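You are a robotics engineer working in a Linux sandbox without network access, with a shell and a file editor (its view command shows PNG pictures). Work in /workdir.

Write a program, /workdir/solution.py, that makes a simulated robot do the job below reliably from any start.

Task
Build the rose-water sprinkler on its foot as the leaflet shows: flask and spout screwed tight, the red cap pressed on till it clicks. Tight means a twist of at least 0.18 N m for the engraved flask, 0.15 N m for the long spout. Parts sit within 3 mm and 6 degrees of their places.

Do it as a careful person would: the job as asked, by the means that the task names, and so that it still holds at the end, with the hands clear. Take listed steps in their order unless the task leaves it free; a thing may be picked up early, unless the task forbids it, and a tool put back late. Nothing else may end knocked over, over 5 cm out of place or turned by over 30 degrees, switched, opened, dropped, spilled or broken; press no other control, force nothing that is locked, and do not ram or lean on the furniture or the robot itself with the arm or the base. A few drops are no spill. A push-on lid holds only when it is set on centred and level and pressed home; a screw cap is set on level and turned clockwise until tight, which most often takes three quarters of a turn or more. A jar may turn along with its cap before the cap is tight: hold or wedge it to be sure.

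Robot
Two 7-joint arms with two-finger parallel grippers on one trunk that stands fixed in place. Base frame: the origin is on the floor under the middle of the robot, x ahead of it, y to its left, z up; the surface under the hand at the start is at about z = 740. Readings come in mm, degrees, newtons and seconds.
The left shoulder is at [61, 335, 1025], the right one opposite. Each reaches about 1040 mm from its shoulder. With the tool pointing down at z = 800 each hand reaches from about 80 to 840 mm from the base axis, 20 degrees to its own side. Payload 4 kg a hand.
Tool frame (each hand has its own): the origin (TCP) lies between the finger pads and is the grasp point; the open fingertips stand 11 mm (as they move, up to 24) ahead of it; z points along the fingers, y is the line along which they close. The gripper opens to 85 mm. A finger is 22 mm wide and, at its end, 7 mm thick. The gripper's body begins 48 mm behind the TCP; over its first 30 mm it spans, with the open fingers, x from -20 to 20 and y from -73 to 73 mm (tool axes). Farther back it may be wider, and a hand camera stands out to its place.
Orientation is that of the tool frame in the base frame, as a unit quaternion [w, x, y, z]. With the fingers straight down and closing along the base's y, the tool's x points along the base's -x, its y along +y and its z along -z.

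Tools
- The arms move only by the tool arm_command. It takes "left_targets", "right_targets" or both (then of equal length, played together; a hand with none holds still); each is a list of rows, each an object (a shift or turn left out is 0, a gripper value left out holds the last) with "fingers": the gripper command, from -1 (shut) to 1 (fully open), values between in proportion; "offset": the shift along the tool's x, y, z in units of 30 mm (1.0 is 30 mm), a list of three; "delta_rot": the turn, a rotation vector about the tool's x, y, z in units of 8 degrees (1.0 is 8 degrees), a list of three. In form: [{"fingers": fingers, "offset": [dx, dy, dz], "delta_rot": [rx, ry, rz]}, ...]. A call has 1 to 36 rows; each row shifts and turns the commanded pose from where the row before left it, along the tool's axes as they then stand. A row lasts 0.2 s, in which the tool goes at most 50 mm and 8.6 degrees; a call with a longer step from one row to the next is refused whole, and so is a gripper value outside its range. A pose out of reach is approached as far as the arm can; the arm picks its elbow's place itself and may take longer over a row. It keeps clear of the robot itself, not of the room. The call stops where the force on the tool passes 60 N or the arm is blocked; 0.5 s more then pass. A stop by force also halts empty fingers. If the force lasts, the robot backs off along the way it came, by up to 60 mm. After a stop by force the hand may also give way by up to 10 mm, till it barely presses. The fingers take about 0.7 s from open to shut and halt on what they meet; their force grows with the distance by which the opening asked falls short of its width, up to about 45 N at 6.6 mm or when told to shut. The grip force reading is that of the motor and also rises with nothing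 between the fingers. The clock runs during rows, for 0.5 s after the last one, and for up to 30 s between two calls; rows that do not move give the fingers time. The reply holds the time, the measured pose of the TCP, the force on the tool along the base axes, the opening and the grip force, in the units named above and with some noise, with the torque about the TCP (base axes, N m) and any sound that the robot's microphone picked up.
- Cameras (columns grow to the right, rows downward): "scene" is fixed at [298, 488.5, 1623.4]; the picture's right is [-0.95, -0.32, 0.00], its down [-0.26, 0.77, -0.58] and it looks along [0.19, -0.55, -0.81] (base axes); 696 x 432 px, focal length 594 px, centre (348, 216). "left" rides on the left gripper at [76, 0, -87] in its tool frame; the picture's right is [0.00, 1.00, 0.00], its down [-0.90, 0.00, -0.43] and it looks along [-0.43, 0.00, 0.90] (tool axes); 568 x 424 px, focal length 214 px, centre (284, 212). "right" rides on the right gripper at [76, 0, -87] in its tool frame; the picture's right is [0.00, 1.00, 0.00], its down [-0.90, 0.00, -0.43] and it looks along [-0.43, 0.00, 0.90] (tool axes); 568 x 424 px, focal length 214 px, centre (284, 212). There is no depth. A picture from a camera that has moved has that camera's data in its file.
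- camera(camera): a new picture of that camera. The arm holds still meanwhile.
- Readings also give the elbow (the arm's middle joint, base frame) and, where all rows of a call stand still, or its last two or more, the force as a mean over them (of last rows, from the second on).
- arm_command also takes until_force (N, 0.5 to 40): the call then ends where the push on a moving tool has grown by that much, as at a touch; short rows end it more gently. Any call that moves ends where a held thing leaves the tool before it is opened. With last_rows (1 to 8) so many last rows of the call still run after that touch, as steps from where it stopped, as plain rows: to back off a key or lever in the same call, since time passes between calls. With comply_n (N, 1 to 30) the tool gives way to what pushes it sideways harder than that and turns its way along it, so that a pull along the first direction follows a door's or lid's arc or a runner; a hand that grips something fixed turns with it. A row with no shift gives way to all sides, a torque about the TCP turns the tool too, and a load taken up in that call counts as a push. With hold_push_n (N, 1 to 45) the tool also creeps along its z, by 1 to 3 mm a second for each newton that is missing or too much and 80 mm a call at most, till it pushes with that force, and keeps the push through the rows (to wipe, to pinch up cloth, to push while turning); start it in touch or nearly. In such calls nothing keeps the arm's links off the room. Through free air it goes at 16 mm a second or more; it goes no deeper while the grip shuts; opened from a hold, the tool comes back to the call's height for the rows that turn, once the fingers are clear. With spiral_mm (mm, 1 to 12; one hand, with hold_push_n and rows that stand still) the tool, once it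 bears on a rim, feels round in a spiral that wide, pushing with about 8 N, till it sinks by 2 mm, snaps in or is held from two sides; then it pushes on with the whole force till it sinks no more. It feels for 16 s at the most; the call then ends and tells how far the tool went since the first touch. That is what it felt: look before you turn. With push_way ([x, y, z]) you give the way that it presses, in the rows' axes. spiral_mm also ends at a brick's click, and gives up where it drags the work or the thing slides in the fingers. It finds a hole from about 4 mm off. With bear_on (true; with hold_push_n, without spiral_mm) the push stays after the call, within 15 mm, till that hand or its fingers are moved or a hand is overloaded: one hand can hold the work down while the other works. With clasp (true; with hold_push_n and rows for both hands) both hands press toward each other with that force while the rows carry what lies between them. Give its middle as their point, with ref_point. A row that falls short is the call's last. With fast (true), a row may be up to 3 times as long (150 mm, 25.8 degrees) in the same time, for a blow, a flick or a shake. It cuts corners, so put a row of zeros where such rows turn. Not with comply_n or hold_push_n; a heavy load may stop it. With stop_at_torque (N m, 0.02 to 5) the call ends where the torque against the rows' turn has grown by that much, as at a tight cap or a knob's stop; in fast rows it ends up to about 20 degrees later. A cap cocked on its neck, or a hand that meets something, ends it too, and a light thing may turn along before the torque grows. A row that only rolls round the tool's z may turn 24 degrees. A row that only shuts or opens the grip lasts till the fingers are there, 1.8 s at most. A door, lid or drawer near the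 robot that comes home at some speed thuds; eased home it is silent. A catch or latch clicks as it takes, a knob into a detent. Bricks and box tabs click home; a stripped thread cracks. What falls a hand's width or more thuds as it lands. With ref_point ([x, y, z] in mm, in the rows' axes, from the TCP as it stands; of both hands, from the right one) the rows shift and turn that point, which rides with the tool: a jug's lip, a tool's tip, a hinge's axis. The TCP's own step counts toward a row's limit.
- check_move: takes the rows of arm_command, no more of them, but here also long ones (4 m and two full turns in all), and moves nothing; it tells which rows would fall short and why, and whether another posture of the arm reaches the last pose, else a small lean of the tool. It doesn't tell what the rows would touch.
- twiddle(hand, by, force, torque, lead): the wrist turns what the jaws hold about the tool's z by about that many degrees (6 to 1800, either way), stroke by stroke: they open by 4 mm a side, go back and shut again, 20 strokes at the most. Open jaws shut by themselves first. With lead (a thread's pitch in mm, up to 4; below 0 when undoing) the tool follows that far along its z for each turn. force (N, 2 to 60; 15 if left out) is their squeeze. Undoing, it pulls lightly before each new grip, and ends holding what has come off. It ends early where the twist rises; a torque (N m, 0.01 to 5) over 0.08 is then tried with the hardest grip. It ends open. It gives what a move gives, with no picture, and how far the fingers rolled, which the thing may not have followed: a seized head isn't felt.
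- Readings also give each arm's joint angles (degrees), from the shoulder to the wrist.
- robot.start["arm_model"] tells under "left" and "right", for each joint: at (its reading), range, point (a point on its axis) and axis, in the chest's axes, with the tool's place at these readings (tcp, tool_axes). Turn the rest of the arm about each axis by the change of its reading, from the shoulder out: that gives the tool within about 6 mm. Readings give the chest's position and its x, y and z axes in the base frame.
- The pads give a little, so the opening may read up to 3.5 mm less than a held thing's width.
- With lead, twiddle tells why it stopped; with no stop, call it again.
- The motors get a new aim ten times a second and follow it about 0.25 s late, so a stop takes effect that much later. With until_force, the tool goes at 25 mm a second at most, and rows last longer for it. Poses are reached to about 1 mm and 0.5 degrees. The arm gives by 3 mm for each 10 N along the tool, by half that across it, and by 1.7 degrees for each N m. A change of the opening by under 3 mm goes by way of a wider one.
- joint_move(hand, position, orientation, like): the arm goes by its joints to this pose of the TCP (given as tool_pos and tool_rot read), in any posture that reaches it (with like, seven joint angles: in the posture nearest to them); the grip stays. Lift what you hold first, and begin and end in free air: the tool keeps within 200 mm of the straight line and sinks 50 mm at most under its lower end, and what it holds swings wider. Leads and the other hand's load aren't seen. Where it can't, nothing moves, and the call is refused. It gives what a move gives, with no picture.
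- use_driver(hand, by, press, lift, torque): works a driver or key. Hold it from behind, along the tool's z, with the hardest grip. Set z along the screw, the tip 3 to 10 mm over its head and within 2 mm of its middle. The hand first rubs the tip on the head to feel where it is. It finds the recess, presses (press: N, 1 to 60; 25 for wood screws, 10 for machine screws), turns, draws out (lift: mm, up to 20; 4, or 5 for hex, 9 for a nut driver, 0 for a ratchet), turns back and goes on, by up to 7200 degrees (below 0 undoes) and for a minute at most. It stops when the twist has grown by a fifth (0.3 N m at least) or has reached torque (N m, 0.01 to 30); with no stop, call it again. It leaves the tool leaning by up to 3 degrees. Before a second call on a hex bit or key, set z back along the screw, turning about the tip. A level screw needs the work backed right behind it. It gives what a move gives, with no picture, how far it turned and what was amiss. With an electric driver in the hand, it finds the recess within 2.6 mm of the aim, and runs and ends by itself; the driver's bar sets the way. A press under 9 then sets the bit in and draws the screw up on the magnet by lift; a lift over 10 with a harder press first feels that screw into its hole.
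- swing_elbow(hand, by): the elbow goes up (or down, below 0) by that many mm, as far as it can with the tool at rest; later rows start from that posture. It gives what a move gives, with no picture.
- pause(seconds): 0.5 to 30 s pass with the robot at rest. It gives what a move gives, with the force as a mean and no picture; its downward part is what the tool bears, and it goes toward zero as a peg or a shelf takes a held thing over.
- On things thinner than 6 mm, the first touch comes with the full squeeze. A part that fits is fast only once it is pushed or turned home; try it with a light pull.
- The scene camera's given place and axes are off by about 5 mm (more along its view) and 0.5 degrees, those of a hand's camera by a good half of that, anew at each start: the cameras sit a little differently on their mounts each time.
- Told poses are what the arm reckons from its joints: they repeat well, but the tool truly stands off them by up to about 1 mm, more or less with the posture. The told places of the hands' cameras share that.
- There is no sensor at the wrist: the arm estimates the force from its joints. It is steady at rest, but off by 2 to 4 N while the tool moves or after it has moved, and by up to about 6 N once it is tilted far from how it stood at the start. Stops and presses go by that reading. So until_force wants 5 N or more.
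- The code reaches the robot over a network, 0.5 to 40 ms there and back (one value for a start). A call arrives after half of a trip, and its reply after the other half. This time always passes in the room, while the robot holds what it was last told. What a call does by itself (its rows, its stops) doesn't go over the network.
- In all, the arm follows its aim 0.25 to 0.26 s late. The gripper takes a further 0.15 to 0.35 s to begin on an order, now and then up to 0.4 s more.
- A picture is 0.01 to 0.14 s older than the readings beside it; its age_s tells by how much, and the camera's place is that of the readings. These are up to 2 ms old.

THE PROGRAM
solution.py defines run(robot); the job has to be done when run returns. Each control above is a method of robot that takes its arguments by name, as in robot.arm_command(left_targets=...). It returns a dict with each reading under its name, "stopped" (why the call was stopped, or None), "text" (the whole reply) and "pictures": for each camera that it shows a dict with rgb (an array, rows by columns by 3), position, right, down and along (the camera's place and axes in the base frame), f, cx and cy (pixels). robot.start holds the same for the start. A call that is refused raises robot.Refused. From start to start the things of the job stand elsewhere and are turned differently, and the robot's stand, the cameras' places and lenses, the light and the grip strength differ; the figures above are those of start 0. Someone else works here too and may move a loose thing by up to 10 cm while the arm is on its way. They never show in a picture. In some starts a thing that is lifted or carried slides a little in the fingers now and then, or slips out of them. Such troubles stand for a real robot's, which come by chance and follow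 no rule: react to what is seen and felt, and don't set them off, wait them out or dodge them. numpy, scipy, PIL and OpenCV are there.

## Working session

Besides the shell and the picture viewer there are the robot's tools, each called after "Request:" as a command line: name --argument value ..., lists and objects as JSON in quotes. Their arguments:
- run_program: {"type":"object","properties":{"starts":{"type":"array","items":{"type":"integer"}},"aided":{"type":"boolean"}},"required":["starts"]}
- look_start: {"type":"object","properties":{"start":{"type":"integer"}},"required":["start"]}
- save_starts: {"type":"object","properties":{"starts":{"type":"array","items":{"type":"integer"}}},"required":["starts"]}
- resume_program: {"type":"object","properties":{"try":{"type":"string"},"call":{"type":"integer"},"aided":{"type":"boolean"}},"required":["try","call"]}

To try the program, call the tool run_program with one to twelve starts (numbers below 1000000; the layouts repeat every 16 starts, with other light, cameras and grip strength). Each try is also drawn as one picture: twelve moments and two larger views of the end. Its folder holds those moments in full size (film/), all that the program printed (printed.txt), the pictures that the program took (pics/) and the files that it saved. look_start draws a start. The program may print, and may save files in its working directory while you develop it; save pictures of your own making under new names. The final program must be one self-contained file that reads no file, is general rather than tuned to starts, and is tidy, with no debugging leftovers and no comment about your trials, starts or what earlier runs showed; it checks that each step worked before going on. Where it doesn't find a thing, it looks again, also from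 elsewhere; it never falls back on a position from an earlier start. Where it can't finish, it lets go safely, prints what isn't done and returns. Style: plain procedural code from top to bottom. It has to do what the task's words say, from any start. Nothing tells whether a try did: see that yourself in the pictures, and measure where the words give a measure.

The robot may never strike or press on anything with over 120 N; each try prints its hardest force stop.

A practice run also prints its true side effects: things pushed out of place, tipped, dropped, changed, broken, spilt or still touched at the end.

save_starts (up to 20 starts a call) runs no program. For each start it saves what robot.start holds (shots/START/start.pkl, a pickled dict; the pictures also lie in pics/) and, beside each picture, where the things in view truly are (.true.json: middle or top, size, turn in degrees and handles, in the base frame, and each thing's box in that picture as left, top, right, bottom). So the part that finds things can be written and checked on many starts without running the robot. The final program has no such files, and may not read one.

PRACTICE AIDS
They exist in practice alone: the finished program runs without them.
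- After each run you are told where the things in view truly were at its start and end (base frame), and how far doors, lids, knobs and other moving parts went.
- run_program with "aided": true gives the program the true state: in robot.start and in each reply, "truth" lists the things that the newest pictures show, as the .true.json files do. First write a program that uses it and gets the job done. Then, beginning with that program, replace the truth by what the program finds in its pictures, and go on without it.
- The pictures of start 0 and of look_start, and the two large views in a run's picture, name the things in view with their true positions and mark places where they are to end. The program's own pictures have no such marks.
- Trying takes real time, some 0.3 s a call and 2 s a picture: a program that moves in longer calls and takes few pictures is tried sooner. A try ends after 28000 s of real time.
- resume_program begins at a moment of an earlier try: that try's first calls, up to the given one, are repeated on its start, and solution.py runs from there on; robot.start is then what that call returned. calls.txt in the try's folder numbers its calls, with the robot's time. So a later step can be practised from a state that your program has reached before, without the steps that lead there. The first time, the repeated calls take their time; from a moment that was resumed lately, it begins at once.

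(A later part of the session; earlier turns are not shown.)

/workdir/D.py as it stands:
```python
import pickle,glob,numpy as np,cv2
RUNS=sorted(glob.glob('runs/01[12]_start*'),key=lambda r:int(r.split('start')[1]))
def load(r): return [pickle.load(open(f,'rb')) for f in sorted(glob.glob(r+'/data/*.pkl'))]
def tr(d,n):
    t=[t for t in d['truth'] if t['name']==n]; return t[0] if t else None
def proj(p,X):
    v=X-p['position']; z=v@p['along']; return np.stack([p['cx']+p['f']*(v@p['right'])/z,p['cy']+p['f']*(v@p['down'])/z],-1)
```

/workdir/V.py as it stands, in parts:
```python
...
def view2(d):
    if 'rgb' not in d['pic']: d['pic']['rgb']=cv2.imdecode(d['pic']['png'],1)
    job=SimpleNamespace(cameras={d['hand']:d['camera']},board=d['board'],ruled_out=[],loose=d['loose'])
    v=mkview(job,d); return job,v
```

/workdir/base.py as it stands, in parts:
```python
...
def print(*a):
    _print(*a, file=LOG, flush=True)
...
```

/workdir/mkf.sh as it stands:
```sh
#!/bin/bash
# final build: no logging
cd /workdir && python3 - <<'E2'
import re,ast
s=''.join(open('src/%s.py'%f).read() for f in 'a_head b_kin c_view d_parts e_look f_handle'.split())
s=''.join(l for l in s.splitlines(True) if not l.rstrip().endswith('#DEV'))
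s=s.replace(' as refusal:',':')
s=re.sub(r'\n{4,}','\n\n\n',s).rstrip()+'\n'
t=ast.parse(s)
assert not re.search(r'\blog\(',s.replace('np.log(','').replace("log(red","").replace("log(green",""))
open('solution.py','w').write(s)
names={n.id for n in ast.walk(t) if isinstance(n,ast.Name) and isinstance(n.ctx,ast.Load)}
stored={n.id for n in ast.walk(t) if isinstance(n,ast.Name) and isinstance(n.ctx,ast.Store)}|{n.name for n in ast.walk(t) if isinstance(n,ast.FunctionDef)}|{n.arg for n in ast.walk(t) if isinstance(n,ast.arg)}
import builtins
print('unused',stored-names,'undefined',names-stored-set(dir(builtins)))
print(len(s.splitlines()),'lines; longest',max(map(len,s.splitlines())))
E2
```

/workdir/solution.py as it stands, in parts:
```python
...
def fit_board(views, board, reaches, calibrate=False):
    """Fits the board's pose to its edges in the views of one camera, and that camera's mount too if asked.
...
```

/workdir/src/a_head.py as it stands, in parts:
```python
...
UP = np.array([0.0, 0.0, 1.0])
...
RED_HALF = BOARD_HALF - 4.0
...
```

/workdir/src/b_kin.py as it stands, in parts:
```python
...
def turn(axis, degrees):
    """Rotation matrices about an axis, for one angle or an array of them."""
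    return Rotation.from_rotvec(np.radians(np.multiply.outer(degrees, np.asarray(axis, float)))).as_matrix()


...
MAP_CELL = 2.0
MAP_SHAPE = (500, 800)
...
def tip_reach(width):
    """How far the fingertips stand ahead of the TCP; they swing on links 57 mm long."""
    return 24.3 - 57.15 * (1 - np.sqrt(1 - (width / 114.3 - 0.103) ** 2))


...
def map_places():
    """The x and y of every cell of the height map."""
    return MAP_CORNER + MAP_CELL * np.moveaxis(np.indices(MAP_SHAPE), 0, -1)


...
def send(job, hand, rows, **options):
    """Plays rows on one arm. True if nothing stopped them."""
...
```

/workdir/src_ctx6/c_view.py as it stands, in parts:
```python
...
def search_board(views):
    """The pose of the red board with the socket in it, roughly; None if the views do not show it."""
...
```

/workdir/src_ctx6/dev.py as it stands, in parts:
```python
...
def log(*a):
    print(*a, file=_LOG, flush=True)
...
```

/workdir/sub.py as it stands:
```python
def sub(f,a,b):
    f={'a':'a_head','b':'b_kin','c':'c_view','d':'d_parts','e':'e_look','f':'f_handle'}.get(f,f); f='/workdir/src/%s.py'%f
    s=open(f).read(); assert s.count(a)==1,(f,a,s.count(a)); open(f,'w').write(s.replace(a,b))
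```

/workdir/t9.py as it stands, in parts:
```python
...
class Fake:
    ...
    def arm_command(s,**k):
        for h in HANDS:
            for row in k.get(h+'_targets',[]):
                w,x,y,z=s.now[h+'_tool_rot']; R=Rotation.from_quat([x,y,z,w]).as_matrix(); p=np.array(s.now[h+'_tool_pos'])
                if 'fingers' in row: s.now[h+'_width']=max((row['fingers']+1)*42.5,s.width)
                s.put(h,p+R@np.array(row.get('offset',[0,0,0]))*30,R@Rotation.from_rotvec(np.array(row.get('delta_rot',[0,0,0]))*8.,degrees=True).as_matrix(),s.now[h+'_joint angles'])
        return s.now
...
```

```bash
cd /workdir; cat > t37.py <<'E'
import glob,re,sys
for r in sorted(glob.glob('runs/%s*'%sys.argv[1])):
    s=open(r+'/log.txt').read()
    f=re.findall(r"turned engraved flask (\S+) \('TRUE', .*?'yaw', (\S+),",s)
    a=re.findall(r"turned long spout (\S+) \('TRUE', .*?'yaw', (\S+), .*'flask yaw', (\S+)\)",s)
    b=re.findall(r"turned \('TRUE', .*?'yaw', (\S+), .*'flask yaw', (\S+)\)",s)
    st=re.findall(r"stroke (\[.*?\]) \[.*?\] (.*)",s); bu=re.findall(r"bulb (\S+) (\S+)",s)
    if a and b:
        w=lambda x:(x+180)%360-180
        print(r[5:],'grip',bu[-1][1],'w',bu[-1][0],'spout turned in stroke',w(float(b[-1][0])-float(a[-1][1])),'flask by twiddle',w(float(a[-1][2])-float(f[-1][1])),'by stroke',w(float(b[-1][1])-float(a[-1][2])),st[-1][0],st[-1][1][:50])
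E
python3 t37.py 01[678]
```

```text
016_start48 grip 22.6 w 26.0 spout turned in stroke -8.0 flask by twiddle -2.0 by stroke -1.0 [0.28, 0.21, -0.18] 
016_start51 grip 43.8 w 25.5 spout turned in stroke -12.0 flask by twiddle -1.0 by stroke -2.0 [0.7, 0.1, 0.34] 
016_start52 grip 37.8 w 25.5 spout turned in stroke -7.0 flask by twiddle -2.0 by stroke 0.0 [-0.34, 0.42, 0.52] stopped in row 4 (right hand): the torque grew by 
016_start53 grip 32.8 w 25.5 spout turned in stroke -9.0 flask by twiddle 0.0 by stroke -3.0 [0.29, 0.03, 0.39] 
016_start54 grip 31.9 w 26.1 spout turned in stroke -12.0 flask by twiddle 0.0 by stroke -3.0 [-0.28, 0.12, -0.06] 
016_start59 grip 25.3 w 26.0 spout turned in stroke -8.0 flask by twiddle -2.0 by stroke 0.0 [0.32, 0.03, 0.2] 
016_start60 grip 19.9 w 26.1 spout turned in stroke -4.0 flask by twiddle -3.0 by stroke 0.0 [-0.07, 0.47, 0.17] 
016_start61 grip 38.3 w 25.6 spout turned in stroke -15.0 flask by twiddle 0.0 by stroke -3.0 [0.29, 0.24, 0.29] 
016_start62 grip 40.2 w 25.5 spout turned in stroke -10.0 flask by twiddle 0.0 by stroke -2.0 [0.12, 0.17, 0.17] stopped in row 4 (right hand): the torque grew by 
016_start63 grip 22.3 w 25.6 spout turned in stroke -9.0 flask by twiddle -1.0 by stroke -1.0 [0.4, -0.27, 0.05] 
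017_start59 grip 25.3 w 25.6 spout turned in stroke -9.0 flask by twiddle -1.0 by stroke -1.0 [0.2, -0.05, 0.25] 
017_start64 grip 34.2 w 25.9 spout turned in stroke -12.0 flask by twiddle -1.0 by stroke -2.0 [0.54, -0.03, -0.16] 
017_start66 grip 29.0 w 26.1 spout turned in stroke -12.0 flask by twiddle 1.0 by stroke -4.0 [0.06, 0.62, 0.37] 
017_start67 grip 35.2 w 25.9 spout turned in stroke -10.0 flask by twiddle 0.0 by stroke -3.0 [-0.2, -0.36, -0.11] 
017_start69 grip 35.7 w 25.5 spout turned in stroke -16.0 flask by twiddle 0.0 by stroke -3.0 [0.36, -0.06, 0.2] 
017_start72 grip 33.0 w 26.0 spout turned in stroke -10.0 flask by twiddle -3.0 by stroke 0.0 [0.12, -0.23, 0.14] 
017_start78 grip 44.8 w 25.7 spout turned in stroke -14.0 flask by twiddle 0.0 by stroke -3.0 [-0.56, 0.19, 0.59] 
018_start55 grip 39.2 w 25.9 spout turned in stroke -13.0 flask by twiddle -1.0 by stroke -2.0 [0.25, 0.14, 0.47] 
018_start80 grip 38.7 w 25.8 spout turned in stroke -14.0 flask by twiddle -1.0 by stroke -2.0 [0.43, -0.08, 0.0] 
018_start81 grip 27.9 w 25.9 spout turned in stroke -8.0 flask by twiddle 0.0 by stroke -3.0 [0.18, -0.31, -0.23] 
018_start82 grip 31.0 w 25.5 spout turned in stroke -10.0 flask by twiddle 0.0 by stroke -2.0 [0.13, -0.19, 0.1] 
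018_start83 grip 25.6 w 25.6 spout turned in stroke -13.0 flask by twiddle -1.0 by stroke -2.0 [-0.01, -0.06, 0.28] 
018_start84 grip 21.7 w 25.6 spout turned in stroke -6.0 flask by twiddle -3.0 by stroke -1.0 [0.42, 0.04, 0.34] 
018_start85 grip 24.7 w 25.7 spout turned in stroke -11.0 flask by twiddle 1.0 by stroke -3.0 [0.11, 0.06, 0.47] 
018_start86 grip 38.4 w 25.9 spout turned in stroke -12.0 flask by twiddle 0.0 by stroke -3.0 [0.63, 0.26, 0.12] 
018_start87 grip 41.8 w 25.9 spout turned in stroke -14.0 flask by twiddle 0.0 by stroke -3.0 [0.12, -0.12, 0.26] 
018_start89 grip 39.9 w 26.0 spout turned in stroke -14.0 flask by twiddle 0.0 by stroke -3.0 [-0.42, -0.4, -0.01] 
018_start90 grip 23.7 w 26.1 spout turned in stroke -6.0 flask by twiddle -2.0 by stroke -2.0 [0.45, 0.16, 0.3] 
018_start93 grip 22.1 w 25.5 spout turned in stroke -11.0 flask by twiddle -2.0 by stroke -2.0 [-0.3, -0.12, 0.28] 
```

```bash
cd /workdir; cat > t38.py <<'E'
import pickle,glob,sys
for r in sys.argv[1:]:
    print(r); last=None
    for f in sorted(glob.glob('runs/'+r+'/data/*.pkl')):
        d=pickle.load(open(f,'rb')); T={t['name']:t for t in d['truth'] or []}
        row=tuple((T[n]['yaw'],T[n]['centre'][2]) if n in T else None for n in ('sprinkler foot','fluted cup','engraved flask','long spout'))
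        if row!=last and d['built']>=3 and row[2] and row[2][1]>830: print('  ',f[-7:-4],'%.0f'%d['time'],row)
        last=row
E
python3 t38.py 018_start84 018_start87 016_start60; grep -n -i -E "torque|tight" runs/0{05,06,07,08,09,10}*/printed.txt | cut -c1-220 | head -20
```

```text
018_start84
   027 246 ((-90.0, 779.0), (58.0, 792.0), (13.0, 873.0), (-90.0, 806.0))
   028 253 ((-90.0, 779.0), (58.0, 792.0), (13.0, 843.0), (-90.0, 806.0))
   029 364 ((-88.0, 779.0), (60.0, 792.0), (-6.0, 838.0), (-90.0, 806.0))
   035 428 (None, (60.0, 792.0), (-6.0, 838.0), (-90.0, 806.0))
   036 433 ((-88.0, 779.0), (60.0, 792.0), (-6.0, 838.0), (-90.0, 806.0))
   043 504 ((-88.0, 779.0), (60.0, 792.0), (-7.0, 838.0), (-90.0, 806.0))
   047 548 ((-88.0, 779.0), (60.0, 792.0), (-7.0, 838.0), (-75.0, 959.0))
   048 556 ((-88.0, 779.0), (59.0, 792.0), (-7.0, 838.0), (-75.0, 928.0))
   049 668 ((-91.0, 779.0), (57.0, 792.0), (-9.0, 838.0), (-84.0, 924.0))
   050 694 ((-92.0, 779.0), (56.0, 792.0), (-10.0, 838.0), (-90.0, 924.0))
018_start87
   033 350 ((-90.0, 779.0), (90.0, 792.0), (-155.0, 873.0), (-90.0, 806.0))
   034 357 ((-90.0, 779.0), (90.0, 792.0), (-155.0, 843.0), (-90.0, 806.0))
   035 469 ((-89.0, 779.0), (91.0, 792.0), (-179.0, 838.0), (-90.0, 806.0))
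   048 575 ((-89.0, 779.0), (91.0, 792.0), (-179.0, 838.0), (-75.0, 959.0))
   049 584 ((-89.0, 779.0), (91.0, 792.0), (-179.0, 838.0), (-75.0, 928.0))
   050 685 ((-89.0, 779.0), (90.0, 792.0), (-179.0, 838.0), (-83.0, 924.0))
   051 711 ((-92.0, 779.0), (88.0, 792.0), (178.0, 838.0), (-97.0, 924.0))
016_start60
   026 221 ((-90.0, 779.0), (-141.0, 792.0), (-179.0, 874.0), (-90.0, 806.0))
   027 228 ((-90.0, 779.0), (-142.0, 792.0), (-179.0, 843.0), (-90.0, 806.0))
   028 340 ((-88.0, 779.0), (-140.0, 792.0), (165.0, 838.0), (-90.0, 806.0))
   037 396 ((-88.0, 779.0), (-140.0, 792.0), (165.0, 838.0), (-75.0, 959.0))
   038 404 ((-88.0, 779.0), (-140.0, 792.0), (165.0, 838.0), (-75.0, 928.0))
   039 533 ((-92.0, 779.0), (-143.0, 792.0), (162.0, 838.0), (-88.0, 924.0))
   044 568 ((-91.0, 779.0), (-143.0, 792.0), (162.0, 838.0), (-88.0, 924.0))
```

```bash
cd /workdir; export OMP_NUM_THREADS=1; python3 - <<'E'
from sub import sub
sub('b','''        job.now = job.robot.arm_command(**{hand + "_targets": rows[first:first + 36]}, **options)
''','''        try:
            job.now = job.robot.arm_command(**{hand + "_targets": rows[first:first + 36]}, **options)
        except job.robot.Refused:
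            log('   REFUSED rows')  #DEV
            return False
''')
sub('f','''        turned = send(job, hand, rows, ref_point=[0, 0, tip_reach(part.width) - 7], stop_at_torque=1.0) or "torque" in job.now["stopped"]
''','''        turned = send(job, hand, rows, ref_point=[0, 0, tip_reach(part.width) - 7], stop_at_torque=1.0)
        turned = turned or "torque" in str(job.now["stopped"])
''')
sub('c','''    inner, outer, socket = (cv2.boxFilter(np.clip(votes, -1, 1), -1, tuple(int(2 * h / MAP_CELL) | 1 for h in half[::-1]),
                                          normalize=False, borderType=cv2.BORDER_CONSTANT)
                            for half in (RED_HALF, RED_HALF + 40, (42, 42)))
    match = (2 * inner - outer - 4 * socket) / (4 * RED_HALF.prod() / MAP_CELL ** 2)
    cell = np.unravel_index(match.argmax(), MAP_SHAPE)
    return np.append(map_places()[cell], np.zeros(3)) if match[cell] > 0.6 and socket[cell] < 0 else None
''','''    offsets = MAP_CELL * (np.moveaxis(np.indices((321, 341)), 0, -1) - [160, 170])
    best, board = 0.6, None
    for yaw in range(-24, 25, 2):
        inner, outer, socket = ((abs(offsets @ turn(UP, yaw)[:2, :2]) <= half).all(-1).astype(np.float32)
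                                for half in (RED_HALF, RED_HALF + 40, 42))
        match, redness = (cv2.filter2D(np.clip(votes, -1, 1), -1, pattern, borderType=cv2.BORDER_CONSTANT)
                          for pattern in ((2 * inner - outer - 4 * socket) / inner.sum(), socket))
        cell = np.unravel_index(match.argmax(), MAP_SHAPE)
        if match[cell] > best and redness[cell] < 0:
            best, board = match[cell], np.append(map_places()[cell], [0, 0, yaw])
    return board
''')
E
cat > t39.py <<'E'
exec(open('V.py').read())
import time
for r in sorted(glob.glob('runs/01[68]*')):
    ds=[pickle.load(open(r+'/data/%03d.pkl'%n,'rb')) for n in (1,2)]
    foot=tr(ds[0],'sprinkler foot') or tr(ds[1],'sprinkler foot'); o=[]
    for ang in (0,13):
        vs=[]
        for d in ds:
            d['camera'].mount=np.zeros(6); v=view2(d)[1]; R=turn(UP,float(ang)); c=np.array(foot['centre'])
            v.place=R@(v.place-c)+c; v.axes=R@v.axes; vs.append(v)
        t=time.time(); b=search_board(vs); o.append(None if b is None else (b-[*foot['centre'][:2],0,0,ang])[[0,1,4]])
    print(r[5:],o,'%.1fs'%(time.time()-t))
E
python3 t39.py
```

```text
Traceback (most recent call last):
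  File "/workdir/t39.py", line 9, in <module>
    d['camera'].mount=np.zeros(6); v=view2(d)[1]; R=turn(UP,float(ang)); c=np.array(foot['centre'])
    ^^^^^^^^^^^^^^^^^
AttributeError: 'NoneType' object has no attribute 'mount' and no __dict__ for setting new attributes
```

```bash
cd /workdir; export OMP_NUM_THREADS=1; sed -i "s/d\['camera'\].mount=np.zeros(6);/d['pic']['rgb']=cv2.imdecode(d['pic']['png'],1); d['camera']=SimpleNamespace(mount=np.zeros(6),gains=white_balance(d['pic']));/" t39.py; python3 t39.py
```

```text
016_start48 [array([-1., -2.,  0.]), array([-1., -2., -1.])] 1.7s
016_start49 [array([ 3., -2., -2.]), array([ 3.,  0., -1.])] 1.6s
016_start51 [array([-1.,  2.,  0.]), array([-1.,  2., -1.])] 1.6s
016_start52 [array([1., 0., 0.]), array([1., 0., 1.])] 1.7s
016_start53 [array([-3.,  2.,  0.]), array([-3.,  2., -1.])] 1.7s
016_start54 [array([1., 4., 0.]), array([-1.,  4.,  1.])] 1.6s
016_start55 [array([1., 4., 0.]), array([-1.,  2., -1.])] 1.7s
016_start59 [array([-1.,  0.,  0.]), array([-1., -2., -1.])] 1.7s
016_start60 [array([-1., -2.,  0.]), array([ 1., -2.,  1.])] 1.7s
016_start61 [array([3., 0., 0.]), array([ 3.,  0., -1.])] 1.6s
016_start62 [array([ 1., -2.,  0.]), array([ 1., -2.,  1.])] 1.7s
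016_start63 [array([1., 2., 0.]), array([1., 2., 1.])] 1.7s
018_start55 [array([1., 4., 0.]), array([-1.,  2., -1.])] 1.6s
018_start80 [array([-1.,  0.,  0.]), array([ 1., -2., -1.])] 1.6s
018_start81 [array([-1.,  2.,  0.]), array([-1.,  2.,  1.])] 1.5s
018_start82 [array([-1.,  2.,  0.]), array([-1.,  2.,  1.])] 1.6s
018_start83 [array([ 1., -2.,  0.]), array([ 3., -2., -1.])] 1.6s
018_start84 [array([-1.,  2.,  0.]), array([-1.,  2.,  1.])] 1.5s
018_start85 [array([-1.,  4.,  0.]), array([-3.,  2.,  1.])] 1.6s
018_start86 [array([3., 2., 0.]), array([ 3.,  2., -1.])] 1.6s
018_start87 [array([-1., -4.,  0.]), array([-1., -4., -1.])] 1.7s
018_start89 [array([ 3., -2.,  0.]), array([ 1., -2., -1.])] 1.8s
018_start90 [array([1., 0., 0.]), array([ 1.,  0., -1.])] 1.7s
018_start93 [array([-1.,  2.,  0.]), array([-3.,  0.,  1.])] 1.5s
```

```bash
cd /workdir; export OMP_NUM_THREADS=1
cat > t40.py <<'E'
exec(open('V.py').read())
for r in sorted(glob.glob('runs/01[68]*'))[1::3]:
    ds=[pickle.load(open(r+'/data/%03d.pkl'%n,'rb')) for n in (5,6,7,8)]
    o=[]
    for ang in (0,-2,3):
        cam=ds[0]['camera']; cam.mount=np.zeros(6)
        for d in ds: d['camera']=cam
        vs=[view2(d)[1] for d in ds]
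        b,n=fit_board(vs,ds[0]['board']+[0,0,0,0,ang],(14,8,4,2,2),True); o.append('%s %d'%(b.round(1),n))
    print(r[5:],*o)
E
python3 t40.py; ./mkf.sh; cp solution.py final_v1.py
```

```text
016_start49 [416.2  81.1   0.   -0.   -0.1] 96 [416.2  81.1   0.   -0.   -0.1] 96 [416.2  81.1   0.   -0.   -0.1] 96
016_start53 [463.6  79.9  -0.   -0.   -0.3] 100 [463.6  79.9  -0.   -0.   -0.3] 100 [463.6  79.9  -0.   -0.   -0.3] 101
016_start59 [465.1 -68.9   0.   -0.1  -0.6] 96 [465.1 -68.9   0.   -0.1  -0.6] 96 [465.1 -68.8   0.   -0.1  -0.6] 96
016_start62 [465.8  30.3   0.   -0.2  -0.1] 102 [465.8  30.3   0.   -0.1  -0.1] 102 [465.8  30.3   0.   -0.2  -0.1] 102
018_start80 [515.4 -18.2   0.   -0.1   0.1] 99 [515.4 -18.2   0.   -0.1   0.1] 99 [515.4 -18.2   0.   -0.1   0.1] 99
018_start83 [466.1  29.7  -0.1  -0.1  -0.2] 89 [466.1  29.7  -0.1  -0.1  -0.2] 88 [466.1  29.7  -0.1  -0.1  -0.2] 89
018_start86 [565.2 -69.4  -0.   -0.    0.2] 92 [565.2 -69.4  -0.   -0.    0.2] 92 [565.2 -69.4  -0.   -0.    0.2] 92
018_start90 [514.5  79.2   0.   -0.1   0.2] 93 [514.5  79.2   0.   -0.1   0.2] 93 [514.5  79.2   0.   -0.1   0.2] 93
unused {'run', '_'} undefined {'Rotation', 'least_squares', 'cv2', 'product', 'np', 'SimpleNamespace'}
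1388 lines; longest 145
```

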